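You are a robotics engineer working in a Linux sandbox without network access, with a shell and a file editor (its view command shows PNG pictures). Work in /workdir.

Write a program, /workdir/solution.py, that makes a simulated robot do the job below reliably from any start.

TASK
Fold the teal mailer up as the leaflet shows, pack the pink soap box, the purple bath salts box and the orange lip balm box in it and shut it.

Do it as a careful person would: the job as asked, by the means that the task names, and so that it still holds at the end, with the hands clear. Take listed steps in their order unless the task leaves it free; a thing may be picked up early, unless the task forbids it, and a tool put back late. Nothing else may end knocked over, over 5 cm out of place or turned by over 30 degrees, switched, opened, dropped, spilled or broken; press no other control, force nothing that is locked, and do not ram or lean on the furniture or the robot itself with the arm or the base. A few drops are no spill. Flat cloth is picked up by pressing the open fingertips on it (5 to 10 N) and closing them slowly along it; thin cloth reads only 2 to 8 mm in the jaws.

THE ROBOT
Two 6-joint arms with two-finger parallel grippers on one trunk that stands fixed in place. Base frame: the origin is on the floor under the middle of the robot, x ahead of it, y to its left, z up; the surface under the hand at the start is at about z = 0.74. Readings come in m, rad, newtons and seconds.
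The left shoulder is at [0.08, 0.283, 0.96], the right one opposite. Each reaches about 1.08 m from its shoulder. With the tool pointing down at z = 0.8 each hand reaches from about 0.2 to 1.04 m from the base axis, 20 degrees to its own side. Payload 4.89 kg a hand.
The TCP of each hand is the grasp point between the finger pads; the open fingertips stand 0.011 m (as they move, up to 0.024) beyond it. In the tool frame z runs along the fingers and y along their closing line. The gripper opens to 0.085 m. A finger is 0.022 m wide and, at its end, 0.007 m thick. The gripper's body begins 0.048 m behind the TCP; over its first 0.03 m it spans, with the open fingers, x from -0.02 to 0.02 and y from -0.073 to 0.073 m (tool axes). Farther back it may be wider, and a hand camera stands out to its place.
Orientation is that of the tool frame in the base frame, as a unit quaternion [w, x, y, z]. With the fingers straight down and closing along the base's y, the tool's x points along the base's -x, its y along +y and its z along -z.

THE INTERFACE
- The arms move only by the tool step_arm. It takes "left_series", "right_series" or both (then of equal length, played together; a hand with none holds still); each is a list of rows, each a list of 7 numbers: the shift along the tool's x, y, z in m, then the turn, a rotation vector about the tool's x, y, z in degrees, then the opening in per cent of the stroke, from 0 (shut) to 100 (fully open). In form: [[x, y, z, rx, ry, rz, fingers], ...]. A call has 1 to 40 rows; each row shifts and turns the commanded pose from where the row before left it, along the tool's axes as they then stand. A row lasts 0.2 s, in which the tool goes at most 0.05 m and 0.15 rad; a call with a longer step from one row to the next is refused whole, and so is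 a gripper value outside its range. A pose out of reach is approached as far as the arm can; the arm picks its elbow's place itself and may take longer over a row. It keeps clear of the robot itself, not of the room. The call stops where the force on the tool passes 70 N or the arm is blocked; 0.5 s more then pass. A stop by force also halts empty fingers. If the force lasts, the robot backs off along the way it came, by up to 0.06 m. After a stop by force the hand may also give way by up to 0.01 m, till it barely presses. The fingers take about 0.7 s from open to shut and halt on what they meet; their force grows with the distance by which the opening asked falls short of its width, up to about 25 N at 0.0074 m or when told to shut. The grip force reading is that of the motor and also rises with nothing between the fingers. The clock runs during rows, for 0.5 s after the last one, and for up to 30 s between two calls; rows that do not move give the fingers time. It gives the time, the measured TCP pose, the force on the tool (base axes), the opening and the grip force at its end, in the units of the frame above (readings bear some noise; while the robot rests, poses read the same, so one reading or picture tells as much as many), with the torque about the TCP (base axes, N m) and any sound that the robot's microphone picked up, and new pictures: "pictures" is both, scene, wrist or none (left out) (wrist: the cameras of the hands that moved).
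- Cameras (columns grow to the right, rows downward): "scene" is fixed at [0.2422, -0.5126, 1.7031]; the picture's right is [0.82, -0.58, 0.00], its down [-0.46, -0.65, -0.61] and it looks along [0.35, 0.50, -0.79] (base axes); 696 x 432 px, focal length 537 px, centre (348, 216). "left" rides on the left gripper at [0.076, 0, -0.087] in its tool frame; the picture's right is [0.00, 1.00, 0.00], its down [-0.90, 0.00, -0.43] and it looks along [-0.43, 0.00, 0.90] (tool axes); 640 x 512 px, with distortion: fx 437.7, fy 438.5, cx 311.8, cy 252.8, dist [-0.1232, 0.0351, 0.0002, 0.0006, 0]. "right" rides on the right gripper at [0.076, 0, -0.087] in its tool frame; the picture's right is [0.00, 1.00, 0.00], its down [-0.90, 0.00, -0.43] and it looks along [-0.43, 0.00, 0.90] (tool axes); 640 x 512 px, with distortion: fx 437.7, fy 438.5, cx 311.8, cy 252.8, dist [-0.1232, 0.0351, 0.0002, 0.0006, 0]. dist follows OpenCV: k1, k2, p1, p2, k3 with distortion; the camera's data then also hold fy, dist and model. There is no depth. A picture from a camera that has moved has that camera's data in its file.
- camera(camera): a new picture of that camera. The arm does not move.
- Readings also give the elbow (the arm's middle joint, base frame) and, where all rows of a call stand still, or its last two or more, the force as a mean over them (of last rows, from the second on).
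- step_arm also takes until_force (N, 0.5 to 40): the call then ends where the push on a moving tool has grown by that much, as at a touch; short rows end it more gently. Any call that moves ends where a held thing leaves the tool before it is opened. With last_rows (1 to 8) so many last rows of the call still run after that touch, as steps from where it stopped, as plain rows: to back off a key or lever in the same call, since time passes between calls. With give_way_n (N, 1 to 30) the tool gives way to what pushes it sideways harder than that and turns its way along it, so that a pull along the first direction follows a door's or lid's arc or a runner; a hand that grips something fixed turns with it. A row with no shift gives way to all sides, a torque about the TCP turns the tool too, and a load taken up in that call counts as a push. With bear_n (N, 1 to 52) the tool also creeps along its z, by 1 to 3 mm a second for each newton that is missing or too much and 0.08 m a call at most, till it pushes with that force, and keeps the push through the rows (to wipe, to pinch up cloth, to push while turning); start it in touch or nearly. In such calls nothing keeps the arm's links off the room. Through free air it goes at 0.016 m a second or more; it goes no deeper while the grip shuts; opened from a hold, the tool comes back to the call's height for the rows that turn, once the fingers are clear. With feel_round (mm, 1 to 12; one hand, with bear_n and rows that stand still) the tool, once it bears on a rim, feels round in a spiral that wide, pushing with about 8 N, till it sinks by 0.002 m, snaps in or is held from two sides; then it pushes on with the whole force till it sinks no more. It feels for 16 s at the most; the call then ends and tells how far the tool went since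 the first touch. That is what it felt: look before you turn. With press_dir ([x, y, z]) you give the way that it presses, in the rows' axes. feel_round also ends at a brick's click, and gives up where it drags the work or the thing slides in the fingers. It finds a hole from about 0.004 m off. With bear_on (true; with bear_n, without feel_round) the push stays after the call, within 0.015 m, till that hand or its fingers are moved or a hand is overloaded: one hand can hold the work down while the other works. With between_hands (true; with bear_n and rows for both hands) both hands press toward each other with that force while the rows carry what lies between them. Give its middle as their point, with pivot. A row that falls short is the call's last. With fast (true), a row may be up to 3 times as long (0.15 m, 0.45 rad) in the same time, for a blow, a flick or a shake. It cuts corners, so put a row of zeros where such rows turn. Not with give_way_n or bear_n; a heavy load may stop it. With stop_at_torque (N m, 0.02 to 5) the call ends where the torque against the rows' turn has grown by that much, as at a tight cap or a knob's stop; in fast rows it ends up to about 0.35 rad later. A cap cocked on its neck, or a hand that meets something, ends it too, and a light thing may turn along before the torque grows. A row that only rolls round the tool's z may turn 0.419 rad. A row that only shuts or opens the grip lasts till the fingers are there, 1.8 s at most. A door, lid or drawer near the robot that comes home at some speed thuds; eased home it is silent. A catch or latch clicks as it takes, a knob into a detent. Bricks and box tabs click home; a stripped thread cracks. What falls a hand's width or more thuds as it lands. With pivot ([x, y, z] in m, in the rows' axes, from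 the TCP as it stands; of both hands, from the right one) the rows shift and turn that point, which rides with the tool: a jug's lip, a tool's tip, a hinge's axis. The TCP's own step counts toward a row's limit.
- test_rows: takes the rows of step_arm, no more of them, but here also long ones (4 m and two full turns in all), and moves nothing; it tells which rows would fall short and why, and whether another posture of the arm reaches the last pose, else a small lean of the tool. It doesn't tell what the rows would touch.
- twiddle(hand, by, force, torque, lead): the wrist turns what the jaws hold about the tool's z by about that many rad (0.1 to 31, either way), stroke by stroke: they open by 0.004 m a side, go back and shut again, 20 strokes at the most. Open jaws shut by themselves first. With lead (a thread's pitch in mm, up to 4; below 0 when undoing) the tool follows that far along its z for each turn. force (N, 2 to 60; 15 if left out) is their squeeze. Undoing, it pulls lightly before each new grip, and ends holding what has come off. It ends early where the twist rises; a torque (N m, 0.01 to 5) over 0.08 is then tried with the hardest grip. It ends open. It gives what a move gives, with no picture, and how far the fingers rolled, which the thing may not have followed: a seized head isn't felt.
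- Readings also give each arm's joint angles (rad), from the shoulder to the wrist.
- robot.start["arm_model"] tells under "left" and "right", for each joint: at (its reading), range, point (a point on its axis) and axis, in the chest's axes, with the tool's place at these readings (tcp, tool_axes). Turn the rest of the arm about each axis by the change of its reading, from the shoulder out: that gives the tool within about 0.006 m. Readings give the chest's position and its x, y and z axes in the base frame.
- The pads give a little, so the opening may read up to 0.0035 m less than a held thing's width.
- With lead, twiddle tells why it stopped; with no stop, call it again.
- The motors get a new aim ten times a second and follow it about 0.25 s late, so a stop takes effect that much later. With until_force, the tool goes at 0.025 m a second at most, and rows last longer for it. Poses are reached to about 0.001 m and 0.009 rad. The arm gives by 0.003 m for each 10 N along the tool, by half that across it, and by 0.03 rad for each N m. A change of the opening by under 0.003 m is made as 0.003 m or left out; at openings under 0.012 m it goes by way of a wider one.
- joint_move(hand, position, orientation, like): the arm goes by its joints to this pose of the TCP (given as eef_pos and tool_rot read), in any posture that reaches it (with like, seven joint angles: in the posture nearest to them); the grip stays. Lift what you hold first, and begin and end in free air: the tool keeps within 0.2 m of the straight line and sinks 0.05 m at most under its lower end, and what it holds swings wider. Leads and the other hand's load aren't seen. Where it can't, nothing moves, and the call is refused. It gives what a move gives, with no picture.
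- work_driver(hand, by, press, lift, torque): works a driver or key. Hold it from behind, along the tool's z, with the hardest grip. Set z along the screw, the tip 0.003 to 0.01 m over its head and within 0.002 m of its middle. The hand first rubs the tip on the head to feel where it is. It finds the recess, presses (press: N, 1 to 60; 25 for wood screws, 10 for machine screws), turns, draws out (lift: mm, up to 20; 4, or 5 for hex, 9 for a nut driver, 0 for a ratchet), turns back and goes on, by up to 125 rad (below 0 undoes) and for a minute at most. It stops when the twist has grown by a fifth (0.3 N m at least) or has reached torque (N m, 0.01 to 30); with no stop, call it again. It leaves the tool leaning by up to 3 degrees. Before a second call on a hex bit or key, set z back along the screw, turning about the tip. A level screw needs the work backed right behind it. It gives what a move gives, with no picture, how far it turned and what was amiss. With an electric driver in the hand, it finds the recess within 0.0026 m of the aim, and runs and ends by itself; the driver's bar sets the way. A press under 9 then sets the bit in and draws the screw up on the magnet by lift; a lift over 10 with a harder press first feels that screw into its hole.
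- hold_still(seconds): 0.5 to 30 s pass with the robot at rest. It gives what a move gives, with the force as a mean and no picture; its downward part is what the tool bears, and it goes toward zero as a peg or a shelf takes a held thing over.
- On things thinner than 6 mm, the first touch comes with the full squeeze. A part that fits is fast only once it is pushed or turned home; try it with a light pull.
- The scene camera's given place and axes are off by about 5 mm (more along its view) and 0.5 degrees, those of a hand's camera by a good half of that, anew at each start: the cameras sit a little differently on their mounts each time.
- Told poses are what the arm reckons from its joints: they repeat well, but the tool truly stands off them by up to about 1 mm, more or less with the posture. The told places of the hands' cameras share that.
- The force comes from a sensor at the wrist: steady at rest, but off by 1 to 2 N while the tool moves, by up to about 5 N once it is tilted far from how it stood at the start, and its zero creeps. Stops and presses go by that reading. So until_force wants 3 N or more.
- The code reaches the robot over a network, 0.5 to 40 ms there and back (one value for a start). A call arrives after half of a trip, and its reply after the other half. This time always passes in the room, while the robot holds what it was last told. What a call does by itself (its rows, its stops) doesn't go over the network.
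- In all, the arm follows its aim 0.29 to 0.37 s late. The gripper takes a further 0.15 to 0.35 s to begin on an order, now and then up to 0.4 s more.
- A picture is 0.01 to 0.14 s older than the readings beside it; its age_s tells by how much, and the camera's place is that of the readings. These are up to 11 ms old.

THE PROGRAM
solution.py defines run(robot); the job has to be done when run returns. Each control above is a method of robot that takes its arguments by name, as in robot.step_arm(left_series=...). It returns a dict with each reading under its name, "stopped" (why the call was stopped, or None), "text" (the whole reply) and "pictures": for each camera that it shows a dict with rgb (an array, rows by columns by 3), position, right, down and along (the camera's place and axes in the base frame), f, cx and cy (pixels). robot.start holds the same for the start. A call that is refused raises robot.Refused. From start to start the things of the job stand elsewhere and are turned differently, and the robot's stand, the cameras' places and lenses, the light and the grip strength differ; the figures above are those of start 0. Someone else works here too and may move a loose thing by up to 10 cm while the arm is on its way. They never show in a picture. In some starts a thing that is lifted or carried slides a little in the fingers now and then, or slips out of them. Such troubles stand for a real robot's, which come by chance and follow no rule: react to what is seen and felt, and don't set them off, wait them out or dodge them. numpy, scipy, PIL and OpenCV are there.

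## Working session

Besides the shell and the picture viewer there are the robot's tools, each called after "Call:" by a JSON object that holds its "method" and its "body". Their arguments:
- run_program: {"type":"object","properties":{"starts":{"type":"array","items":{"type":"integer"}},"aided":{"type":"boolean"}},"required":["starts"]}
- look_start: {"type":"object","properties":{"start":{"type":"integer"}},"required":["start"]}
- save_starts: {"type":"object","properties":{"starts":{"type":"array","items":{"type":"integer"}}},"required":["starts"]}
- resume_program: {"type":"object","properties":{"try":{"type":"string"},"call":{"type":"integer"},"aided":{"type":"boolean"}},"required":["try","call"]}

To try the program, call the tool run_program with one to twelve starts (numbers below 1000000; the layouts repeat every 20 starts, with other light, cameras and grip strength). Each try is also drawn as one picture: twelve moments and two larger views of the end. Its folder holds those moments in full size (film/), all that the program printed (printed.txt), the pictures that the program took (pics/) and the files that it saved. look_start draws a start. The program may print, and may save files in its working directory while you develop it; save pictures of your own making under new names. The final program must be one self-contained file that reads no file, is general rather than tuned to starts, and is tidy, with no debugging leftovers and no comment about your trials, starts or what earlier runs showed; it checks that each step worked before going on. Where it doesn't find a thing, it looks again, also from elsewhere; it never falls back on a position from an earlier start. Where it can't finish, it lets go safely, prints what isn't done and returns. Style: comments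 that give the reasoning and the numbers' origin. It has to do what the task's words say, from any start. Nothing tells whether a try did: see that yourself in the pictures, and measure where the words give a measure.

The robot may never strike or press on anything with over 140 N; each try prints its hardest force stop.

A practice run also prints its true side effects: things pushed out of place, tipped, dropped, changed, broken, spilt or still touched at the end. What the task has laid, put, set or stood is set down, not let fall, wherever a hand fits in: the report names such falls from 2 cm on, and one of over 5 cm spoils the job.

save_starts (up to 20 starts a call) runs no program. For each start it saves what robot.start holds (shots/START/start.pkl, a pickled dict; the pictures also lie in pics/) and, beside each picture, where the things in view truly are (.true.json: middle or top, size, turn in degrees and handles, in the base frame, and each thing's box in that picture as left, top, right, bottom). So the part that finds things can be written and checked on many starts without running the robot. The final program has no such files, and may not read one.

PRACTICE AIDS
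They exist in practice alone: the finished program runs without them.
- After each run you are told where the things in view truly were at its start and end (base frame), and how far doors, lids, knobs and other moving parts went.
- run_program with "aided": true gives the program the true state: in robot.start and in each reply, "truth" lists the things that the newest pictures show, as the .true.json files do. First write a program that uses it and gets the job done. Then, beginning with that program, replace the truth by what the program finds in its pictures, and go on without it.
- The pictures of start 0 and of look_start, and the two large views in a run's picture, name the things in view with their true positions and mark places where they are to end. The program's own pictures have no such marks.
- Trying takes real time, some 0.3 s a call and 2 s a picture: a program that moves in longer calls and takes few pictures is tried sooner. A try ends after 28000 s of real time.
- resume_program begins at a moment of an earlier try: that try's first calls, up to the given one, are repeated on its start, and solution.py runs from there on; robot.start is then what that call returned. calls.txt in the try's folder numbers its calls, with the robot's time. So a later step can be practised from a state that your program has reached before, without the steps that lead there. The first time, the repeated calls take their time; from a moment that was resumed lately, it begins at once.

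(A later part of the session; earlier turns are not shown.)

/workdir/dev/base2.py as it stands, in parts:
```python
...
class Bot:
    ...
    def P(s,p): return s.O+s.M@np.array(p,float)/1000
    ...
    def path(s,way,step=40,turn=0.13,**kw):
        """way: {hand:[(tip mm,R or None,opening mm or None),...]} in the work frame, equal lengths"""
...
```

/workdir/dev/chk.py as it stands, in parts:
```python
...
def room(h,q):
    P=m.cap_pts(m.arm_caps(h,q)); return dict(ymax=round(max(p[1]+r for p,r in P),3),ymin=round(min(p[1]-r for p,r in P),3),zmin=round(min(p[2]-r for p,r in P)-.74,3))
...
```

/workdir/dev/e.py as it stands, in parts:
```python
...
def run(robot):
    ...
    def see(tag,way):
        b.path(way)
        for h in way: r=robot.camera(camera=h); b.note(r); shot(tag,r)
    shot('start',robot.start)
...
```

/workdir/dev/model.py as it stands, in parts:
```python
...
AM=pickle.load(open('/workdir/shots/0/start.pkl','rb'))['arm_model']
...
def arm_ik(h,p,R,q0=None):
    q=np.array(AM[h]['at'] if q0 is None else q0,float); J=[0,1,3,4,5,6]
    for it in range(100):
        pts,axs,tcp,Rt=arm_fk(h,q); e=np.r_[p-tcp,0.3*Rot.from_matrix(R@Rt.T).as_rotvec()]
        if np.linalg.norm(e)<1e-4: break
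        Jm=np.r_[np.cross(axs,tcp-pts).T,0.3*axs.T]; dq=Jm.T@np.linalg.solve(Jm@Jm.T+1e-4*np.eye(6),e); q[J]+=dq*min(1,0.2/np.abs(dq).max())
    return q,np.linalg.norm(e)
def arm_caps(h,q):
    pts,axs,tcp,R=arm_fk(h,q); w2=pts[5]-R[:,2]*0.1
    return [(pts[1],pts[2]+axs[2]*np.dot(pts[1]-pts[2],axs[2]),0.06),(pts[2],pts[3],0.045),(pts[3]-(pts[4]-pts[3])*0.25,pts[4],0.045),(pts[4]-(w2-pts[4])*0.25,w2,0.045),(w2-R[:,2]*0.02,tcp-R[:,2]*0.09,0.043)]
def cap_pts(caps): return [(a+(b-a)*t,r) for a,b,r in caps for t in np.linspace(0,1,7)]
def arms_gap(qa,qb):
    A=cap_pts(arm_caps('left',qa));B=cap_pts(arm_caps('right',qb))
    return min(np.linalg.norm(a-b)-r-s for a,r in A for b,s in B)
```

Call:
{"method": "run_program", "body": {"starts": [3,11,15,24,26], "aided": true}}

```text
start 3: the program crashed; ended at 2 s after 2 calls; force stops 0; side effects: none; picture: runs/052_start3/film.png
truly, at the start (base frame, m): teal mailer middle [0.34, 0.201, 0.741], turned -105.0 degrees; pink soap box middle [0.621, 0.366, 0.75], turned 83.0 degrees; teal mailer inside top [0.344, 0.2, 0.743], turned -105.0 degrees; purple bath salts box middle [0.471, -0.051, 0.749], turned -75.0 degrees; orange lip balm box middle [0.519, -0.158, 0.749], turned 89.0 degrees; teal mailer left inner wall middle [0.391, 0.392, 0.741], turned to 0.0 degrees (shut 90.0, open 0.0); teal mailer left wall top middle [0.382, 0.358, 0.741], turned to 0.0 degrees (shut 90.0, open 0.0); teal mailer left back ear middle [0.454, 0.29, 0.741], turned to 0.0 degrees (shut 90.0, open 0.0); teal mailer left outer wall middle [0.373, 0.323, 0.741], turned to -0.0 degrees (shut 90.0, open 0.0); teal mailer left lid wing middle [0.538, 0.258, 0.741], turned to 0.0 degrees (shut 90.0, open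 0.0); teal mailer left front ear middle [0.285, 0.335, 0.741], turned to -0.0 degrees (shut 90.0, open 0.0); teal mailer right lid wing middle [0.483, 0.053, 0.741], turned to 0.0 degrees (shut 90.0, open 0.0); teal mailer tuck flap middle [0.591, 0.134, 0.741], turned to -0.0 degrees (shut 90.0, open 0.0); teal mailer back wall middle [0.426, 0.178, 0.741], turned to -0.0 degrees (shut 90.0, open 0.0); teal mailer right back ear middle [0.395, 0.067, 0.741], turned to 0.0 degrees (shut 90.0, open 0.0); teal mailer lid middle [0.51, 0.156, 0.741], turned to -0.0 degrees (shut 90.0, open 0.0)
truly, at the end (base frame, m): teal mailer middle [0.34, 0.201, 0.741], turned -105.0 degrees; pink soap box middle [0.621, 0.366, 0.75], turned 83.0 degrees; teal mailer inside top [0.344, 0.2, 0.743], turned -105.0 degrees; purple bath salts box middle [0.471, -0.051, 0.749], turned -75.0 degrees; orange lip balm box middle [0.519, -0.158, 0.749], turned 89.0 degrees; teal mailer left back ear middle [0.454, 0.29, 0.741], turned to 0.0 degrees (shut 90.0, open 0.0); teal mailer left outer wall middle [0.373, 0.323, 0.741], turned to -0.0 degrees (shut 90.0, open 0.0); teal mailer left wall top middle [0.382, 0.358, 0.741], turned to 0.0 degrees (shut 90.0, open 0.0); teal mailer left inner wall middle [0.391, 0.392, 0.741], turned to 0.0 degrees (shut 90.0, open 0.0); teal mailer back wall middle [0.426, 0.178, 0.741], turned to -0.0 degrees (shut 90.0, open 0.0); teal mailer left lid wing middle [0.538, 0.258, 0.741], turned to 0.0 degrees (shut 90.0, open 0.0); teal mailer left front ear middle [0.285, 0.335, 0.741], turned to -0.0 degrees (shut 90.0, open 0.0); teal mailer lid middle [0.51, 0.156, 0.741], turned to -0.0 degrees (shut 90.0, open 0.0); teal mailer front wall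 middle [0.254, 0.224, 0.741], turned to 0.0 degrees (shut 90.0, open 0.0); small folded green t-shirt middle [0.403, -0.403, 0.771], turned -89.0 degrees; small folded blue t-shirt middle [0.401, -0.4, 0.75], turned -91.0 degrees
truly, parts that move: teal mailer left inner wall turns from 90 (shut) to 0 (open) degrees: 0 at the start, 0 to 0 on the way, 0 at the end; teal mailer left wall top turns from 90 (shut) to 0 (open) degrees: 0 at the start, 0 to 0 on the way, 0 at the end; teal mailer left back ear turns from 90 (shut) to 0 (open) degrees: 0 at the start, 0 to 0 on the way, 0 at the end; teal mailer left outer wall turns from 90 (shut) to 0 (open) degrees: -0 at the start, -0 to -0 on the way, -0 at the end; teal mailer left lid wing turns from 90 (shut) to 0 (open) degrees: 0 at the start, 0 to 0 on the way, 0 at the end; teal mailer left front ear turns from 90 (shut) to 0 (open) degrees: -0 at the start, -0 to -0 on the way, -0 at the end; teal mailer right lid wing turns from 90 (shut) to 0 (open) degrees: 0 at the start, 0 to 0 on the way, 0 at the end; teal mailer tuck flap turns from 90 (shut) to 0 (open) degrees: -0 at the start, -0 to -0 on the way, -0 at the end
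Traceback (most recent call last):
  File "solution.py", line 131, in run
    see('s1',{L:[eye([400,300,0],480,180,5)],R_:[eye([400,-170,0],480,180,5)]})
    ~~~^^^^^^^^^^^^^^^^^^^^^^^^^^^^^^^^^^^^^^^^^^^^^^^^^^^^^^^^^^^^^^^^^^^^^^^^
  File "solution.py", line 129, in see
    for h in way: r=robot.camera(camera=h); b.note(r); shot(tag,r)
                                                       ~~~~^^^^^^^
  File "solution.py", line 126, in shot
    D.append(dict(tag=tag,name=c,cam=h,truth=r['truth'],hands={k:(r[k+'_eef_pos'],r[k+'_tool_rot'],r[k+'_width'],r[k+'_joint angles']) for k in(L,R_)}))
                                                                  ~^^^^^^^^^^^^^^
KeyError: 'left_eef_pos'

start 11: the program crashed; ended at 2 s after 2 calls; force stops 0; side effects: none; picture: runs/052_start11/film.png
truly, at the start (base frame, m): teal mailer middle [0.749, 0.305, 0.741], turned 155.0 degrees; pink soap box middle [0.692, 0.566, 0.75], turned 11.0 degrees; teal mailer inside top [0.747, 0.302, 0.743], turned 155.0 degrees; purple bath salts box middle [0.827, 0.017, 0.749], turned -91.0 degrees; orange lip balm box middle [0.907, 0.098, 0.749], turned 73.0 degrees; teal mailer right inner wall middle [0.57, 0.388, 0.741], turned to 0.0 degrees (shut 90.0, open 0.0); teal mailer right wall top middle [0.602, 0.373, 0.741], turned to 0.0 degrees (shut 90.0, open 0.0); teal mailer right front ear middle [0.681, 0.433, 0.741], turned to -0.0 degrees (shut 90.0, open 0.0); teal mailer right outer wall middle [0.634, 0.358, 0.741], turned to -0.0 degrees (shut 90.0, open 0.0); teal mailer tuck flap middle [0.64, 0.069, 0.741], turned to -0.0 degrees (shut 90.0, open 0.0); teal mailer right back ear middle [0.608, 0.274, 0.741], turned to 0.0 degrees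 (shut 90.0, open 0.0); teal mailer lid middle [0.675, 0.145, 0.741], turned to -0.0 degrees (shut 90.0, open 0.0); teal mailer right lid wing middle [0.579, 0.189, 0.741], turned to 0.0 degrees (shut 90.0, open 0.0); teal mailer front wall middle [0.786, 0.386, 0.741], turned to 0.0 degrees (shut 90.0, open 0.0); teal mailer left lid wing middle [0.771, 0.101, 0.741], turned to 0.0 degrees (shut 90.0, open 0.0); teal mailer back wall middle [0.712, 0.224, 0.741], turned to -0.0 degrees (shut 90.0, open 0.0)
truly, at the end (base frame, m): teal mailer middle [0.749, 0.305, 0.741], turned 155.0 degrees; pink soap box middle [0.692, 0.566, 0.75], turned 11.0 degrees; teal mailer inside top [0.747, 0.302, 0.743], turned 155.0 degrees; purple bath salts box middle [0.827, 0.017, 0.749], turned -91.0 degrees; orange lip balm box middle [0.907, 0.098, 0.749], turned 73.0 degrees; teal mailer right inner wall middle [0.57, 0.388, 0.741], turned to 0.0 degrees (shut 90.0, open 0.0); teal mailer right back ear middle [0.608, 0.274, 0.741], turned to 0.0 degrees (shut 90.0, open 0.0); teal mailer right lid wing middle [0.579, 0.189, 0.741], turned to 0.0 degrees (shut 90.0, open 0.0); teal mailer right wall top middle [0.602, 0.373, 0.741], turned to 0.0 degrees (shut 90.0, open 0.0); teal mailer right outer wall middle [0.634, 0.358, 0.741], turned to -0.0 degrees (shut 90.0, open 0.0)
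truly, parts that move: teal mailer right inner wall turns from 90 (shut) to 0 (open) degrees: 0 at the start, 0 to 0 on the way, 0 at the end; teal mailer right wall top turns from 90 (shut) to 0 (open) degrees: 0 at the start, 0 to 0 on the way, 0 at the end; teal mailer right front ear turns from 90 (shut) to 0 (open) degrees: -0 at the start, -0 to -0 on the way, -0 at the end; teal mailer right outer wall turns from 90 (shut) to 0 (open) degrees: -0 at the start, -0 to -0 on the way, -0 at the end; teal mailer tuck flap turns from 90 (shut) to 0 (open) degrees: -0 at the start, -0 to -0 on the way, -0 at the end; teal mailer right back ear turns from 90 (shut) to 0 (open) degrees: 0 at the start, 0 to 0 on the way, 0 at the end; teal mailer lid turns from 90 (shut) to 0 (open) degrees: -0 at the start, -0 to -0 on the way, -0 at the end; teal mailer right lid wing turns from 90 (shut) to 0 (open) degrees: 0 at the start, 0 to 0 on the way, 0 at the end
Traceback (most recent call last):
  File "solution.py", line 131, in run
    see('s1',{L:[eye([400,300,0],480,180,5)],R_:[eye([400,-170,0],480,180,5)]})
    ~~~^^^^^^^^^^^^^^^^^^^^^^^^^^^^^^^^^^^^^^^^^^^^^^^^^^^^^^^^^^^^^^^^^^^^^^^^
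  File "solution.py", line 129, in see
    for h in way: r=robot.camera(camera=h); b.note(r); shot(tag,r)
                                                       ~~~~^^^^^^^
  File "solution.py", line 126, in shot
    D.append(dict(tag=tag,name=c,cam=h,truth=r['truth'],hands={k:(r[k+'_eef_pos'],r[k+'_tool_rot'],r[k+'_width'],r[k+'_joint angles']) for k in(L,R_)}))
                                                                  ~^^^^^^^^^^^^^^
KeyError: 'left_eef_pos'

start 15: the program crashed; ended at 2 s after 2 calls; force stops 0; side effects: none; picture: runs/052_start15/film.png
truly, at the start (base frame, m): teal mailer middle [0.543, 0.241, 0.741], turned -95.0 degrees; pink soap box middle [0.728, 0.456, 0.75], turned -64.0 degrees; teal mailer inside top [0.546, 0.241, 0.743], turned -95.0 degrees; purple bath salts box middle [0.633, 0.011, 0.749], turned 167.0 degrees; orange lip balm box middle [0.578, -0.081, 0.749], turned -137.0 degrees; teal mailer right inner wall middle [0.524, 0.045, 0.741], turned to 0.0 degrees (shut 90.0, open 0.0); teal mailer right wall top middle [0.527, 0.08, 0.741], turned to 0.0 degrees (shut 90.0, open 0.0); teal mailer left front ear middle [0.466, 0.364, 0.741], turned to -0.0 degrees (shut 90.0, open 0.0); teal mailer left outer wall middle [0.555, 0.367, 0.741], turned to -0.0 degrees (shut 90.0, open 0.0); teal mailer right outer wall middle [0.53, 0.116, 0.741], turned to -0.0 degrees (shut 90.0, open 0.0); teal mailer left wall top middle [0.558, 0.403, 0.741], turned to 0.0 degrees (shut 90.0, open 0.0); teal mailer right back ear middle [0.619, 0.119, 0.741], turned to 0.0 degrees (shut 90.0, open 0.0); teal mailer left inner wall middle [0.561, 0.438, 0.741], turned to 0.0 degrees (shut 90.0, open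 0.0); teal mailer front wall middle [0.454, 0.25, 0.741], turned to 0.0 degrees (shut 90.0, open 0.0); teal mailer left back ear middle [0.641, 0.348, 0.741], turned to 0.0 degrees (shut 90.0, open 0.0); teal mailer right front ear middle [0.444, 0.135, 0.741], turned to -0.0 degrees (shut 90.0, open 0.0)
truly, at the end (base frame, m): teal mailer middle [0.543, 0.241, 0.741], turned -95.0 degrees; pink soap box middle [0.728, 0.456, 0.75], turned -64.0 degrees; teal mailer inside top [0.546, 0.241, 0.743], turned -95.0 degrees; purple bath salts box middle [0.633, 0.011, 0.749], turned 167.0 degrees; orange lip balm box middle [0.578, -0.081, 0.749], turned -137.0 degrees; teal mailer front wall middle [0.454, 0.25, 0.741], turned to 0.0 degrees (shut 90.0, open 0.0); teal mailer left front ear middle [0.466, 0.364, 0.741], turned to -0.0 degrees (shut 90.0, open 0.0); small folded green t-shirt middle [0.503, -0.353, 0.771], turned -89.0 degrees; teal mailer left outer wall middle [0.555, 0.367, 0.741], turned to -0.0 degrees (shut 90.0, open 0.0); teal mailer right front ear middle [0.444, 0.135, 0.741], turned to -0.0 degrees (shut 90.0, open 0.0); teal mailer left wall top middle [0.558, 0.403, 0.741], turned to 0.0 degrees (shut 90.0, open 0.0); small folded blue t-shirt middle [0.501, -0.35, 0.75], turned -91.0 degrees; teal mailer left inner wall middle [0.561, 0.438, 0.741], turned to 0.0 degrees (shut 90.0, open 0.0); teal mailer right outer wall middle [0.53, 0.116, 0.741], turned to -0.0 degrees (shut 90.0, open 0.0); teal mailer back wall middle [0.631, 0.233, 0.741], turned to -0.0 degrees (shut 90.0, open 0.0); teal mailer left back ear middle [0.641, 0.348, 0.741], turned to 0.0 degrees (shut 90.0, open 0.0)
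truly, parts that move: teal mailer right inner wall turns from 90 (shut) to 0 (open) degrees: 0 at the start, 0 to 0 on the way, 0 at the end; teal mailer right wall top turns from 90 (shut) to 0 (open) degrees: 0 at the start, 0 to 0 on the way, 0 at the end; teal mailer left front ear turns from 90 (shut) to 0 (open) degrees: -0 at the start, -0 to -0 on the way, -0 at the end; teal mailer left outer wall turns from 90 (shut) to 0 (open) degrees: -0 at the start, -0 to -0 on the way, -0 at the end; teal mailer right outer wall turns from 90 (shut) to 0 (open) degrees: -0 at the start, -0 to -0 on the way, -0 at the end; teal mailer left wall top turns from 90 (shut) to 0 (open) degrees: 0 at the start, 0 to 0 on the way, 0 at the end; teal mailer right back ear turns from 90 (shut) to 0 (open) degrees: 0 at the start, 0 to 0 on the way, 0 at the end; teal mailer left inner wall turns from 90 (shut) to 0 (open) degrees: 0 at the start, 0 to 0 on the way, 0 at the end
Traceback (most recent call last):
  File "solution.py", line 131, in run
    see('s1',{L:[eye([400,300,0],480,180,5)],R_:[eye([400,-170,0],480,180,5)]})
    ~~~^^^^^^^^^^^^^^^^^^^^^^^^^^^^^^^^^^^^^^^^^^^^^^^^^^^^^^^^^^^^^^^^^^^^^^^^
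  File "solution.py", line 129, in see
    for h in way: r=robot.camera(camera=h); b.note(r); shot(tag,r)
                                                       ~~~~^^^^^^^
  File "solution.py", line 126, in shot
    D.append(dict(tag=tag,name=c,cam=h,truth=r['truth'],hands={k:(r[k+'_eef_pos'],r[k+'_tool_rot'],r[k+'_width'],r[k+'_joint angles']) for k in(L,R_)}))
                                                                  ~^^^^^^^^^^^^^^
KeyError: 'left_eef_pos'

start 24: the program crashed; ended at 2 s after 2 calls; force stops 0; side effects: none; picture: runs/052_start24/film.png
truly, at the start (base frame, m): teal mailer middle [0.497, 0.249, 0.741], turned 132.0 degrees; pink soap box middle [0.653, 0.419, 0.75], turned -169.0 degrees; teal mailer inside top [0.494, 0.247, 0.743], turned 132.0 degrees; purple bath salts box middle [0.654, 0.025, 0.749], turned -32.0 degrees; orange lip balm box middle [0.664, -0.162, 0.749], turned -3.0 degrees; teal mailer right front ear middle [0.485, 0.394, 0.741], turned to -0.0 degrees (shut 90.0, open 0.0); teal mailer front wall middle [0.563, 0.309, 0.741], turned to 0.0 degrees (shut 90.0, open 0.0); teal mailer right outer wall middle [0.413, 0.343, 0.741], turned to -0.0 degrees (shut 90.0, open 0.0); teal mailer right wall top middle [0.389, 0.37, 0.741], turned to 0.0 degrees (shut 90.0, open 0.0); teal mailer right inner wall middle [0.365, 0.396, 0.741], turned to 0.0 degrees (shut 90.0, open 0.0); teal mailer left lid wing middle [0.436, 0.053, 0.741], turned to 0.0 degrees (shut 90.0, open 0.0); teal mailer left back ear middle [0.508, 0.105, 0.741], turned to 0.0 degrees (shut 90.0, open 0.0); teal mailer left inner wall middle [0.628, 0.103, 0.741], turned to 0.0 degrees (shut 90.0, open 0.0);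 teal mailer left wall top middle [0.605, 0.129, 0.741], turned to 0.0 degrees (shut 90.0, open 0.0); teal mailer right back ear middle [0.355, 0.277, 0.741], turned to 0.0 degrees (shut 90.0, open 0.0); teal mailer left front ear middle [0.639, 0.222, 0.741], turned to -0.0 degrees (shut 90.0, open 0.0)
truly, at the end (base frame, m): teal mailer middle [0.497, 0.249, 0.741], turned 132.0 degrees; pink soap box middle [0.653, 0.419, 0.75], turned -169.0 degrees; teal mailer inside top [0.494, 0.247, 0.743], turned 132.0 degrees; purple bath salts box middle [0.654, 0.025, 0.749], turned -32.0 degrees; orange lip balm box middle [0.664, -0.162, 0.749], turned -3.0 degrees; teal mailer right outer wall middle [0.413, 0.343, 0.741], turned to -0.0 degrees (shut 90.0, open 0.0); teal mailer right back ear middle [0.355, 0.277, 0.741], turned to 0.0 degrees (shut 90.0, open 0.0); teal mailer right wall top middle [0.389, 0.37, 0.741], turned to 0.0 degrees (shut 90.0, open 0.0); teal mailer right inner wall middle [0.365, 0.396, 0.741], turned to 0.0 degrees (shut 90.0, open 0.0); teal mailer back wall middle [0.43, 0.19, 0.741], turned to -0.0 degrees (shut 90.0, open 0.0); teal mailer right front ear middle [0.485, 0.394, 0.741], turned to -0.0 degrees (shut 90.0, open 0.0); teal mailer right lid wing middle [0.294, 0.211, 0.741], turned to -0.0 degrees (shut 90.0, open 0.0); teal mailer front wall middle [0.563, 0.309, 0.741], turned to 0.0 degrees (shut 90.0, open 0.0); teal mailer lid middle [0.365, 0.132, 0.741], turned to -0.0 degrees (shut 90.0, open 0.0); small folded green t-shirt middle [0.553, -0.353, 0.771], turned -89.0 degrees; small folded blue t-shirt middle [0.551, -0.35, 0.75], turned -91.0 degrees
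truly, parts that move: teal mailer right front ear turns from 90 (shut) to 0 (open) degrees: -0 at the start, -0 to -0 on the way, -0 at the end; teal mailer front wall turns from 90 (shut) to 0 (open) degrees: 0 at the start, 0 to 0 on the way, 0 at the end; teal mailer right outer wall turns from 90 (shut) to 0 (open) degrees: -0 at the start, -0 to -0 on the way, -0 at the end; teal mailer right wall top turns from 90 (shut) to 0 (open) degrees: 0 at the start, 0 to 0 on the way, 0 at the end; teal mailer right inner wall turns from 90 (shut) to 0 (open) degrees: 0 at the start, 0 to 0 on the way, 0 at the end; teal mailer left lid wing turns from 90 (shut) to 0 (open) degrees: 0 at the start, 0 to 0 on the way, 0 at the end; teal mailer left back ear turns from 90 (shut) to 0 (open) degrees: 0 at the start, 0 to 0 on the way, 0 at the end; teal mailer left inner wall turns from 90 (shut) to 0 (open) degrees: 0 at the start, 0 to 0 on the way, 0 at the end
Traceback (most recent call last):
  File "solution.py", line 131, in run
    see('s1',{L:[eye([400,300,0],480,180,5)],R_:[eye([400,-170,0],480,180,5)]})
    ~~~^^^^^^^^^^^^^^^^^^^^^^^^^^^^^^^^^^^^^^^^^^^^^^^^^^^^^^^^^^^^^^^^^^^^^^^^
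  File "solution.py", line 129, in see
    for h in way: r=robot.camera(camera=h); b.note(r); shot(tag,r)
                                                       ~~~~^^^^^^^
  File "solution.py", line 126, in shot
    D.append(dict(tag=tag,name=c,cam=h,truth=r['truth'],hands={k:(r[k+'_eef_pos'],r[k+'_tool_rot'],r[k+'_width'],r[k+'_joint angles']) for k in(L,R_)}))
                                                                  ~^^^^^^^^^^^^^^
KeyError: 'left_eef_pos'

start 26: the program crashed; ended at 2 s after 2 calls; force stops 0; side effects: none; picture: runs/052_start26/film.png
truly, at the start (base frame, m): teal mailer middle [0.742, 0.197, 0.741], turned -100.0 degrees; pink soap box middle [0.94, 0.46, 0.75], turned -129.0 degrees; teal mailer inside top [0.746, 0.197, 0.743], turned -100.0 degrees; purple bath salts box middle [0.854, -0.009, 0.749], turned -127.0 degrees; orange lip balm box middle [0.828, -0.174, 0.749], turned -39.0 degrees; teal mailer left front ear middle [0.676, 0.326, 0.741], turned to -0.0 degrees (shut 90.0, open 0.0); teal mailer front wall middle [0.655, 0.213, 0.741], turned to 0.0 degrees (shut 90.0, open 0.0); teal mailer left outer wall middle [0.764, 0.321, 0.741], turned to -0.0 degrees (shut 90.0, open 0.0); teal mailer left wall top middle [0.77, 0.357, 0.741], turned to 0.0 degrees (shut 90.0, open 0.0); small folded green t-shirt middle [0.703, -0.353, 0.771], turned -89.0 degrees; teal mailer left inner wall middle [0.777, 0.392, 0.741], turned to 0.0 degrees (shut 90.0, open 0.0); teal mailer right inner wall middle [0.707, 0.003, 0.741], turned to 0.0 degrees (shut 90.0, open 0.0); small folded blue t-shirt middle [0.701, -0.35, 0.75], turned -91.0 degrees; teal mailer right front ear middle [0.635, 0.1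, 0.741], turned to -0.0 degrees (shut 90.0, open 0.0); teal mailer right wall top middle [0.714, 0.038, 0.741], turned to 0.0 degrees (shut 90.0, open 0.0); teal mailer right outer wall middle [0.72, 0.073, 0.741], turned to -0.0 degrees (shut 90.0, open 0.0)
truly, at the end (base frame, m): teal mailer middle [0.742, 0.197, 0.741], turned -100.0 degrees; pink soap box middle [0.94, 0.46, 0.75], turned -129.0 degrees; teal mailer inside top [0.746, 0.197, 0.743], turned -100.0 degrees; purple bath salts box middle [0.854, -0.009, 0.749], turned -127.0 degrees; orange lip balm box middle [0.828, -0.174, 0.749], turned -39.0 degrees
truly, parts that move: teal mailer left front ear turns from 90 (shut) to 0 (open) degrees: -0 at the start, -0 to -0 on the way, -0 at the end; teal mailer front wall turns from 90 (shut) to 0 (open) degrees: 0 at the start, 0 to 0 on the way, 0 at the end; teal mailer left outer wall turns from 90 (shut) to 0 (open) degrees: -0 at the start, -0 to -0 on the way, -0 at the end; teal mailer left wall top turns from 90 (shut) to 0 (open) degrees: 0 at the start, 0 to 0 on the way, 0 at the end; teal mailer left inner wall turns from 90 (shut) to 0 (open) degrees: 0 at the start, 0 to 0 on the way, 0 at the end; teal mailer right inner wall turns from 90 (shut) to 0 (open) degrees: 0 at the start, 0 to 0 on the way, 0 at the end; teal mailer right front ear turns from 90 (shut) to 0 (open) degrees: -0 at the start, -0 to -0 on the way, -0 at the end; teal mailer right wall top turns from 90 (shut) to 0 (open) degrees: 0 at the start, 0 to 0 on the way, 0 at the end
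Traceback (most recent call last):
  File "solution.py", line 131, in run
    see('s1',{L:[eye([400,300,0],480,180,5)],R_:[eye([400,-170,0],480,180,5)]})
    ~~~^^^^^^^^^^^^^^^^^^^^^^^^^^^^^^^^^^^^^^^^^^^^^^^^^^^^^^^^^^^^^^^^^^^^^^^^
  File "solution.py", line 129, in see
    for h in way: r=robot.camera(camera=h); b.note(r); shot(tag,r)
                                                       ~~~~^^^^^^^
  File "solution.py", line 126, in shot
    D.append(dict(tag=tag,name=c,cam=h,truth=r['truth'],hands={k:(r[k+'_eef_pos'],r[k+'_tool_rot'],r[k+'_width'],r[k+'_joint angles']) for k in(L,R_)}))
                                                                  ~^^^^^^^^^^^^^^
KeyError: 'left_eef_pos'
```

```bash
cd /workdir
cat > dev/mock.py <<'E'
"""Kinematic stand-in for the robot: checks row limits, reach and room."""
import sys,os,pickle,json,glob,copy,numpy as np
sys.path.insert(0,'/workdir/dev')
import model as m
from scipy.spatial.transform import Rotation as Rot
class Refused(Exception): pass
class Mock:
    Refused=Refused
    def __init__(s,n):
        s.start=pickle.load(open(f'/workdir/shots/{n}/start.pkl','rb')); T={}
        for f in glob.glob(f'/workdir/shots/{n}/pics/*.true.json'):
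            for t in json.load(open(f))['things']: T[t['name']]=t
        s.start['truth']=list(T.values()); s.r=copy.deepcopy(s.start); s.n=0; s.lim={}; s.tag=''
        s.P={h:(np.array(s.r[h+'_eef_pos']),Rot.from_quat(np.roll(s.r[h+'_tool_rot'],-1)).as_matrix()) for h in('left','right')}
    def step_arm(s,**kw):
        s.n+=1; s.r=dict(s.r,stopped=None,text='',pictures={}); N=None
        for h in s.P:
            rows=kw.get(h+'_series')
            if rows is None: continue
            assert 1<=len(rows)<=40 and N in(None,len(rows)); N=len(rows); json.dumps(rows)
            p,R=s.P[h]; q=s.r[h+'_joint angles']
            for r in rows:
                assert np.linalg.norm(r[:3])<=.0501 and np.linalg.norm(np.radians(r[3:6]))<=(.419 if r[3]==r[4]==0 else .1501) and 0<=r[6]<=100,r
                p=p+R@r[:3]; R=R@Rot.from_rotvec(r[3:6],degrees=True).as_matrix()
                q,e=m.arm_ik(h,p,R,q)
                if e>2e-3: print('REACH',s.n,s.tag,h,p.round(3),round(e,3)); break
                C=m.cap_pts(m.arm_caps(h,q)); y=max(a[1]+b for a,b in C)
                if y>s.lim.get('y',(0,))[0]: s.lim['y']=(round(y,3),s.n,s.tag)
                rg=m.AM[h]['range']
                if any(not rg[i][0]<=q[i]<=rg[i][1] for i in(0,1,3,4,5,6)): print('RANGE',s.n,s.tag,h,np.round(q,2)); break
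            s.P[h]=p,R; s.r.update({h+'_eef_pos':p,h+'_tool_rot':np.roll(Rot.from_matrix(R).as_quat(),1),h+'_width':rows[-1][6]*.00085,h+'_joint angles':q})
        g=m.arms_gap(s.r['left_joint angles'],s.r['right_joint angles'])
        if g<.015: print('ARMS',s.n,s.tag,round(g,3))
        s.r['time_s']+=.2*N+.5; return s.r
    def hold_still(s,seconds): s.r=dict(s.r,time_s=s.r['time_s']+seconds); return s.r
    def camera(s,camera): return dict(pictures={camera:s.start['pictures'][camera]},truth=s.r['truth'],text='')
if __name__=='__main__':
    import runpy; os.chdir('/tmp')
    for n in sys.argv[1:]:
        r=Mock(int(n)); runpy.run_path('/workdir/solution.py')['run'](r); print(n,'ok',r.n,round(r.r['time_s']),r.lim)
E
sed -i "s/hands={k:(r\[k+'_eef_pos'\],r\[k+'_tool_rot'\],r\[k+'_width'\],r\[k+'_joint angles'\])/hands={k:[b.last[k+x] for x in('_eef_pos','_tool_rot','_width','_joint angles')]/" dev/e.py; cat dev/base2.py dev/e.py > solution.py; python3 dev/mock.py 3 11 15 4 6; python3 -c "
import pickle;s=pickle.load(open('shots/0/start.pkl','rb'));print(s.keys());print({k:v for k,v in s['pictures']['left'].items() if k!='rgb'});print(s['arm_model']['left'])"
```

```text
3 ok 12 33 {'y': (np.float64(0.578), 1, '')}
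REACH 10  right [0.74  0.162 1.04 ] 0.009
REACH 11  right [0.742 0.152 1.032] 0.005
REACH 12  right [0.75  0.184 1.016] 0.021
11 ok 12 34 {'y': (np.float64(0.633), 7, '')}
15 ok 12 33 {'y': (np.float64(0.55), 7, '')}
4 ok 12 33 {'y': (np.float64(0.55), 1, '')}
REACH 10  right [0.794 0.1   1.04 ] 0.009
REACH 11  right [0.793 0.092 1.032] 0.003
REACH 12  right [0.827 0.093 1.017] 0.023
6 ok 12 36 {'y': (np.float64(0.557), 7, '')}
dict_keys(['stopped', 'text', 'time_s', 'left_eef_pos', 'left_tool_rot', 'left_force', 'left_moment', 'left_width', 'left_grasp_force', 'left_joint angles', 'left_elbow', 'right_eef_pos', 'right_tool_rot', 'right_force', 'right_moment', 'right_width', 'right_grasp_force', 'right_joint angles', 'right_elbow', 'chest position', 'chest axes', 'pictures', 'arm_model'])
{'position': array([0.439 , 0.3516, 1.1061]), 'right': array([ 0.0011,  1.    , -0.0021]), 'down': array([ 9.025e-01, -1.000e-04,  4.307e-01]), 'along': array([ 0.4307, -0.0023, -0.9026]), 'f': 437.7, 'cx': 311.8, 'cy': 252.8, 'fy': 438.5, 'dist': array([-0.1232,  0.0351,  0.0002,  0.0006,  0.    ]), 'model': 'radial', 'age_s': 0.018}
{'at': [-0.14416, -0.07575, 0.0, 1.96472, 1.88897, 1.5708, -0.14451], 'range': [[-2.96706, 2.96706], [-1.65806, 1.95477], [0.0, 0.0], [0.03491, 2.86234], [-1.15192, 4.76475], [-2.96706, 2.96706], [-3.05433, 3.05433]], 'point': [[0.06, 0.42, 0.0], [0.0798, 0.2834, 0.0], [0.0798, 0.2834, 0.0], [0.0292, 0.4085, 0.4238], [0.3977, 0.4619, 0.3012], [0.4159, 0.3363, 0.3012], [0.5149, 0.3506, 0.2012]], 'axis': [[0.0, 0.0, -1.0], [-0.1437, 0.9896, 0.0], [0.0, 0.0, 0.0], [-0.1437, 0.9896, 0.0], [0.1437, -0.9896, 0.0], [0.9896, 0.1437, 0.0001], [-0.0001, 0.0001, 1.0]], 'slides': [False, False, False, False, False, False, False], 'tcp': [0.5149, 0.3506, 0.0591], 'tool_axes':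 [[-1.0, 0.0004, -0.0001], [0.0004, 1.0, -0.0001], [0.0001, -0.0001, -1.0]]}
```

```bash
cd /workdir; python3 - <<'E'
s=open('dev/e.py').read()
s=s.replace("        b.path(way)\n","        try: b.path(way)\n        except RuntimeError: pass\n")
open('dev/e.py','w').write(s)
E
cat dev/base2.py dev/e.py > solution.py; python3 dev/mock.py 3
```

```text
3 ok 12 33 {'y': (np.float64(0.578), 1, '')}
```

Call:
{"method": "run_program", "body": {"starts": [3,11,15], "aided": true}}

```text
start 3: the program ran to its end; ended at 35 s after 24 calls; force stops 0; side effects: none; picture: runs/053_start3/film.png
truly, at the start (base frame, m): teal mailer middle [0.34, 0.201, 0.741], turned -105.0 degrees; pink soap box middle [0.621, 0.366, 0.75], turned 83.0 degrees; teal mailer inside top [0.344, 0.2, 0.743], turned -105.0 degrees; purple bath salts box middle [0.471, -0.051, 0.749], turned -75.0 degrees; orange lip balm box middle [0.519, -0.158, 0.749], turned 89.0 degrees; teal mailer left inner wall middle [0.391, 0.392, 0.741], turned to 0.0 degrees (shut 90.0, open 0.0); teal mailer left wall top middle [0.382, 0.358, 0.741], turned to 0.0 degrees (shut 90.0, open 0.0); teal mailer left back ear middle [0.454, 0.29, 0.741], turned to 0.0 degrees (shut 90.0, open 0.0); teal mailer left outer wall middle [0.373, 0.323, 0.741], turned to -0.0 degrees (shut 90.0, open 0.0); teal mailer left lid wing middle [0.538, 0.258, 0.741], turned to 0.0 degrees (shut 90.0, open 0.0); teal mailer left front ear middle [0.285, 0.335, 0.741], turned to -0.0 degrees (shut 90.0, open 0.0); teal mailer right lid wing middle [0.483, 0.053, 0.741], turned to 0.0 degrees (shut 90.0, open 0.0); teal mailer tuck flap middle [0.591, 0.134, 0.741], turned to -0.0 degrees (shut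 90.0, open 0.0); teal mailer back wall middle [0.426, 0.178, 0.741], turned to -0.0 degrees (shut 90.0, open 0.0); teal mailer right back ear middle [0.395, 0.067, 0.741], turned to 0.0 degrees (shut 90.0, open 0.0); teal mailer lid middle [0.51, 0.156, 0.741], turned to -0.0 degrees (shut 90.0, open 0.0)
truly, at the end (base frame, m): teal mailer middle [0.34, 0.201, 0.741], turned -105.0 degrees; pink soap box middle [0.621, 0.366, 0.75], turned 83.0 degrees; teal mailer inside top [0.344, 0.2, 0.743], turned -105.0 degrees; purple bath salts box middle [0.471, -0.051, 0.749], turned -75.0 degrees; orange lip balm box middle [0.519, -0.158, 0.749], turned 89.0 degrees; teal mailer right lid wing middle [0.483, 0.053, 0.741], turned to 0.0 degrees (shut 90.0, open 0.0); mailer leaflet middle [0.738, -0.313, 0.873], turned -81.0 degrees; small folded green t-shirt middle [0.403, -0.403, 0.771], turned -89.0 degrees; teal mailer right back ear middle [0.395, 0.067, 0.741], turned to 0.0 degrees (shut 90.0, open 0.0); small folded blue t-shirt middle [0.401, -0.4, 0.75], turned -91.0 degrees; teal mailer right inner wall middle [0.289, 0.011, 0.741], turned to 0.0 degrees (shut 90.0, open 0.0); teal mailer tuck flap middle [0.591, 0.134, 0.741], turned to -0.0 degrees (shut 90.0, open 0.0); teal mailer right wall top middle [0.298, 0.045, 0.741], turned to 0.0 degrees (shut 90.0, open 0.0); teal mailer lid middle [0.51, 0.156, 0.741], turned to -0.0 degrees (shut 90.0, open 0.0); teal mailer left wall top middle [0.382, 0.358, 0.741], turned to 0.0 degrees (shut 90.0, open 0.0); teal mailer left outer wall middle [0.373, 0.323, 0.741], turned to -0.0 degrees (shut 90.0, open 0.0)
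truly, parts that move: teal mailer left inner wall turns from 90 (shut) to 0 (open) degrees: 0 at the start, 0 to 0 on the way, 0 at the end; teal mailer left wall top turns from 90 (shut) to 0 (open) degrees: 0 at the start, 0 to 0 on the way, 0 at the end; teal mailer left back ear turns from 90 (shut) to 0 (open) degrees: 0 at the start, 0 to 0 on the way, 0 at the end; teal mailer left outer wall turns from 90 (shut) to 0 (open) degrees: -0 at the start, -0 to -0 on the way, -0 at the end; teal mailer left lid wing turns from 90 (shut) to 0 (open) degrees: 0 at the start, 0 to 0 on the way, 0 at the end; teal mailer left front ear turns from 90 (shut) to 0 (open) degrees: -0 at the start, -0 to -0 on the way, -0 at the end; teal mailer right lid wing turns from 90 (shut) to 0 (open) degrees: 0 at the start, 0 to 0 on the way, 0 at the end; teal mailer tuck flap turns from 90 (shut) to 0 (open) degrees: -0 at the start, -0 to -0 on the way, -0 at the end

start 11: the program ran to its end; ended at 37 s after 24 calls; force stops 0; side effects: none; picture: runs/053_start11/film.png
truly, at the start (base frame, m): teal mailer middle [0.749, 0.305, 0.741], turned 155.0 degrees; pink soap box middle [0.692, 0.566, 0.75], turned 11.0 degrees; teal mailer inside top [0.747, 0.302, 0.743], turned 155.0 degrees; purple bath salts box middle [0.827, 0.017, 0.749], turned -91.0 degrees; orange lip balm box middle [0.907, 0.098, 0.749], turned 73.0 degrees; teal mailer right inner wall middle [0.57, 0.388, 0.741], turned to 0.0 degrees (shut 90.0, open 0.0); teal mailer right wall top middle [0.602, 0.373, 0.741], turned to 0.0 degrees (shut 90.0, open 0.0); teal mailer right front ear middle [0.681, 0.433, 0.741], turned to -0.0 degrees (shut 90.0, open 0.0); teal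 mailer right outer wall middle [0.634, 0.358, 0.741], turned to -0.0 degrees (shut 90.0, open 0.0); teal mailer tuck flap middle [0.64, 0.069, 0.741], turned to -0.0 degrees (shut 90.0, open 0.0); teal mailer right back ear middle [0.608, 0.274, 0.741], turned to 0.0 degrees (shut 90.0, open 0.0); teal mailer lid middle [0.675, 0.145, 0.741], turned to -0.0 degrees (shut 90.0, open 0.0); teal mailer right lid wing middle [0.579, 0.189, 0.741], turned to 0.0 degrees (shut 90.0, open 0.0); teal mailer front wall middle [0.786, 0.386, 0.741], turned to 0.0 degrees (shut 90.0, open 0.0); teal mailer left lid wing middle [0.771, 0.101, 0.741], turned to 0.0 degrees (shut 90.0, open 0.0); teal mailer back wall middle [0.712, 0.224, 0.741], turned to -0.0 degrees (shut 90.0, open 0.0)
truly, at the end (base frame, m): teal mailer middle [0.749, 0.305, 0.741], turned 155.0 degrees; pink soap box middle [0.692, 0.566, 0.75], turned 11.0 degrees; teal mailer inside top [0.747, 0.302, 0.743], turned 155.0 degrees; purple bath salts box middle [0.827, 0.017, 0.749], turned -91.0 degrees; orange lip balm box middle [0.907, 0.098, 0.749], turned 73.0 degrees; teal mailer left lid wing middle [0.771, 0.101, 0.741], turned to 0.0 degrees (shut 90.0, open 0.0); teal mailer left back ear middle [0.817, 0.178, 0.741], turned to 0.0 degrees (shut 90.0, open 0.0); teal mailer lid middle [0.675, 0.145, 0.741], turned to -0.0 degrees (shut 90.0, open 0.0); teal mailer tuck flap middle [0.64, 0.069, 0.741], turned to -0.0 degrees (shut 90.0, open 0.0); teal mailer left inner wall middle [0.928, 0.223, 0.741], turned to 0.0 degrees (shut 90.0, open 0.0); teal mailer left wall top middle [0.896, 0.238, 0.741], turned to 0.0 degrees (shut 90.0, open 0.0); teal mailer left outer wall middle [0.863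, 0.253, 0.741], turned to -0.0 degrees (shut 90.0, open 0.0); teal mailer back wall middle [0.712, 0.224, 0.741], turned to -0.0 degrees (shut 90.0, open 0.0); mailer leaflet middle [1.018, -0.19, 0.873], turned -100.0 degrees; teal mailer right lid wing middle [0.579, 0.189, 0.741], turned to 0.0 degrees (shut 90.0, open 0.0); teal mailer left front ear middle [0.89, 0.337, 0.741], turned to -0.0 degrees (shut 90.0, open 0.0)
truly, parts that move: teal mailer right inner wall turns from 90 (shut) to 0 (open) degrees: 0 at the start, 0 to 0 on the way, 0 at the end; teal mailer right wall top turns from 90 (shut) to 0 (open) degrees: 0 at the start, 0 to 0 on the way, 0 at the end; teal mailer right front ear turns from 90 (shut) to 0 (open) degrees: -0 at the start, -0 to -0 on the way, -0 at the end; teal mailer right outer wall turns from 90 (shut) to 0 (open) degrees: -0 at the start, -0 to -0 on the way, -0 at the end; teal mailer tuck flap turns from 90 (shut) to 0 (open) degrees: -0 at the start, -0 to -0 on the way, -0 at the end; teal mailer right back ear turns from 90 (shut) to 0 (open) degrees: 0 at the start, 0 to 0 on the way, 0 at the end; teal mailer lid turns from 90 (shut) to 0 (open) degrees: -0 at the start, -0 to -0 on the way, -0 at the end; teal mailer right lid wing turns from 90 (shut) to 0 (open) degrees: 0 at the start, 0 to 0 on the way, 0 at the end

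start 15: the program ran to its end; ended at 36 s after 24 calls; force stops 0; side effects: none; picture: runs/053_start15/film.png
truly, at the start (base frame, m): teal mailer middle [0.543, 0.241, 0.741], turned -95.0 degrees; pink soap box middle [0.728, 0.456, 0.75], turned -64.0 degrees; teal mailer inside top [0.546, 0.241, 0.743], turned -95.0 degrees; purple bath salts box middle [0.633, 0.011, 0.749], turned 167.0 degrees; orange lip balm box middle [0.578, -0.081, 0.749], turned -137.0 degrees; teal mailer right inner wall middle [0.524, 0.045, 0.741], turned to 0.0 degrees (shut 90.0, open 0.0); teal mailer right wall top middle [0.527, 0.08, 0.741], turned to 0.0 degrees (shut 90.0, open 0.0); teal mailer left front ear middle [0.466, 0.364, 0.741], turned to -0.0 degrees (shut 90.0, open 0.0); teal mailer left outer wall middle [0.555, 0.367, 0.741], turned to -0.0 degrees (shut 90.0, open 0.0); teal mailer right outer wall middle [0.53, 0.116, 0.741], turned to -0.0 degrees (shut 90.0, open 0.0); teal mailer left wall top middle [0.558, 0.403, 0.741], turned to 0.0 degrees (shut 90.0, open 0.0); teal mailer right back ear middle [0.619, 0.119, 0.741], turned to 0.0 degrees (shut 90.0, open 0.0); teal mailer left inner wall middle [0.561, 0.438, 0.741], turned to 0.0 degrees (shut 90.0, open 0.0); teal mailer front wall middle [0.454, 0.25, 0.741], turned to 0.0 degrees (shut 90.0, open 0.0); teal mailer left back ear middle [0.641, 0.348, 0.741], turned to 0.0 degrees (shut 90.0, open 0.0); teal mailer right front ear middle [0.444, 0.135, 0.741], turned to -0.0 degrees (shut 90.0, open 0.0)
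truly, at the end (base frame, m): teal mailer middle [0.543, 0.241, 0.741], turned -95.0 degrees; pink soap box middle [0.728, 0.456, 0.75], turned -64.0 degrees; teal mailer inside top [0.546, 0.241, 0.743], turned -95.0 degrees; purple bath salts box middle [0.633, 0.011, 0.749], turned 167.0 degrees; orange lip balm box middle [0.578, -0.081, 0.749], turned -137.0 degrees; teal mailer right inner wall middle [0.524, 0.045, 0.741], turned to 0.0 degrees (shut 90.0, open 0.0); teal mailer right wall top middle [0.527, 0.08, 0.741], turned to 0.0 degrees (shut 90.0, open 0.0); teal mailer right back ear middle [0.619, 0.119, 0.741], turned to 0.0 degrees (shut 90.0, open 0.0); teal mailer right outer wall middle [0.53, 0.116, 0.741], turned to -0.0 degrees (shut 90.0, open 0.0); teal mailer right lid wing middle [0.708, 0.119, 0.741], turned to 0.0 degrees (shut 90.0, open 0.0); teal mailer right front ear middle [0.444, 0.135, 0.741], turned to -0.0 degrees (shut 90.0, open 0.0); mailer leaflet middle [0.83, -0.263, 0.873], turned -96.0 degrees; small folded green t-shirt middle [0.503, -0.353, 0.771], turned -89.0 degrees; small folded blue t-shirt middle [0.501, -0.35, 0.75], turned -91.0 degrees; teal mailer back wall middle [0.631, 0.233, 0.741], turned to -0.0 degrees (shut 90.0, open 0.0); teal mailer lid middle [0.718, 0.225, 0.741], turned to -0.0 degrees (shut 90.0, open 0.0)
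truly, parts that move: teal mailer right inner wall turns from 90 (shut) to 0 (open) degrees: 0 at the start, 0 to 0 on the way, 0 at the end; teal mailer right wall top turns from 90 (shut) to 0 (open) degrees: 0 at the start, 0 to 0 on the way, 0 at the end; teal mailer left front ear turns from 90 (shut) to 0 (open) degrees: -0 at the start, -0 to -0 on the way, -0 at the end; teal mailer left outer wall turns from 90 (shut) to 0 (open) degrees: -0 at the start, -0 to -0 on the way, -0 at the end; teal mailer right outer wall turns from 90 (shut) to 0 (open) degrees: -0 at the start, -0 to -0 on the way, -0 at the end; teal mailer left wall top turns from 90 (shut) to 0 (open) degrees: 0 at the start, 0 to 0 on the way, 0 at the end; teal mailer right back ear turns from 90 (shut) to 0 (open) degrees: 0 at the start, 0 to 0 on the way, 0 at the end; teal mailer left inner wall turns from 90 (shut) to 0 (open) degrees: 0 at the start, 0 to 0 on the way, 0 at the end
```

```bash
cd /workdir; cat runs/053*/log.txt; python3 - <<'E'
import cv2,numpy as np,pickle,glob
rows=[]
for n in (3,11,15):
    D,T=pickle.load(open(f'runs/053_start{n}/data.pkl','rb'))
    ims=[cv2.resize(cv2.imdecode(d['cam']['rgb'],1)[...,::-1],(230,184),interpolation=cv2.INTER_AREA) for d in D if d['tag']!='start']
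    rows+=[np.hstack(ims[:6]),np.hstack(ims[6:12])]
cv2.imwrite('view/all.png',np.vstack(rows))
E
```

```text
STOP 10 None ['right hand out of reach, approached as far as the arm can: row 7 (row 7: joint 3 at its end (1 is at the shoulder); short by 0.009 m and 0.087 rad)']
STOP 12 None ['right hand out of reach, approached as far as the arm can: row 1 (row 1: joint 3 at its end (1 is at the shoulder); short by 0.026 m and 0.0 rad)']
```

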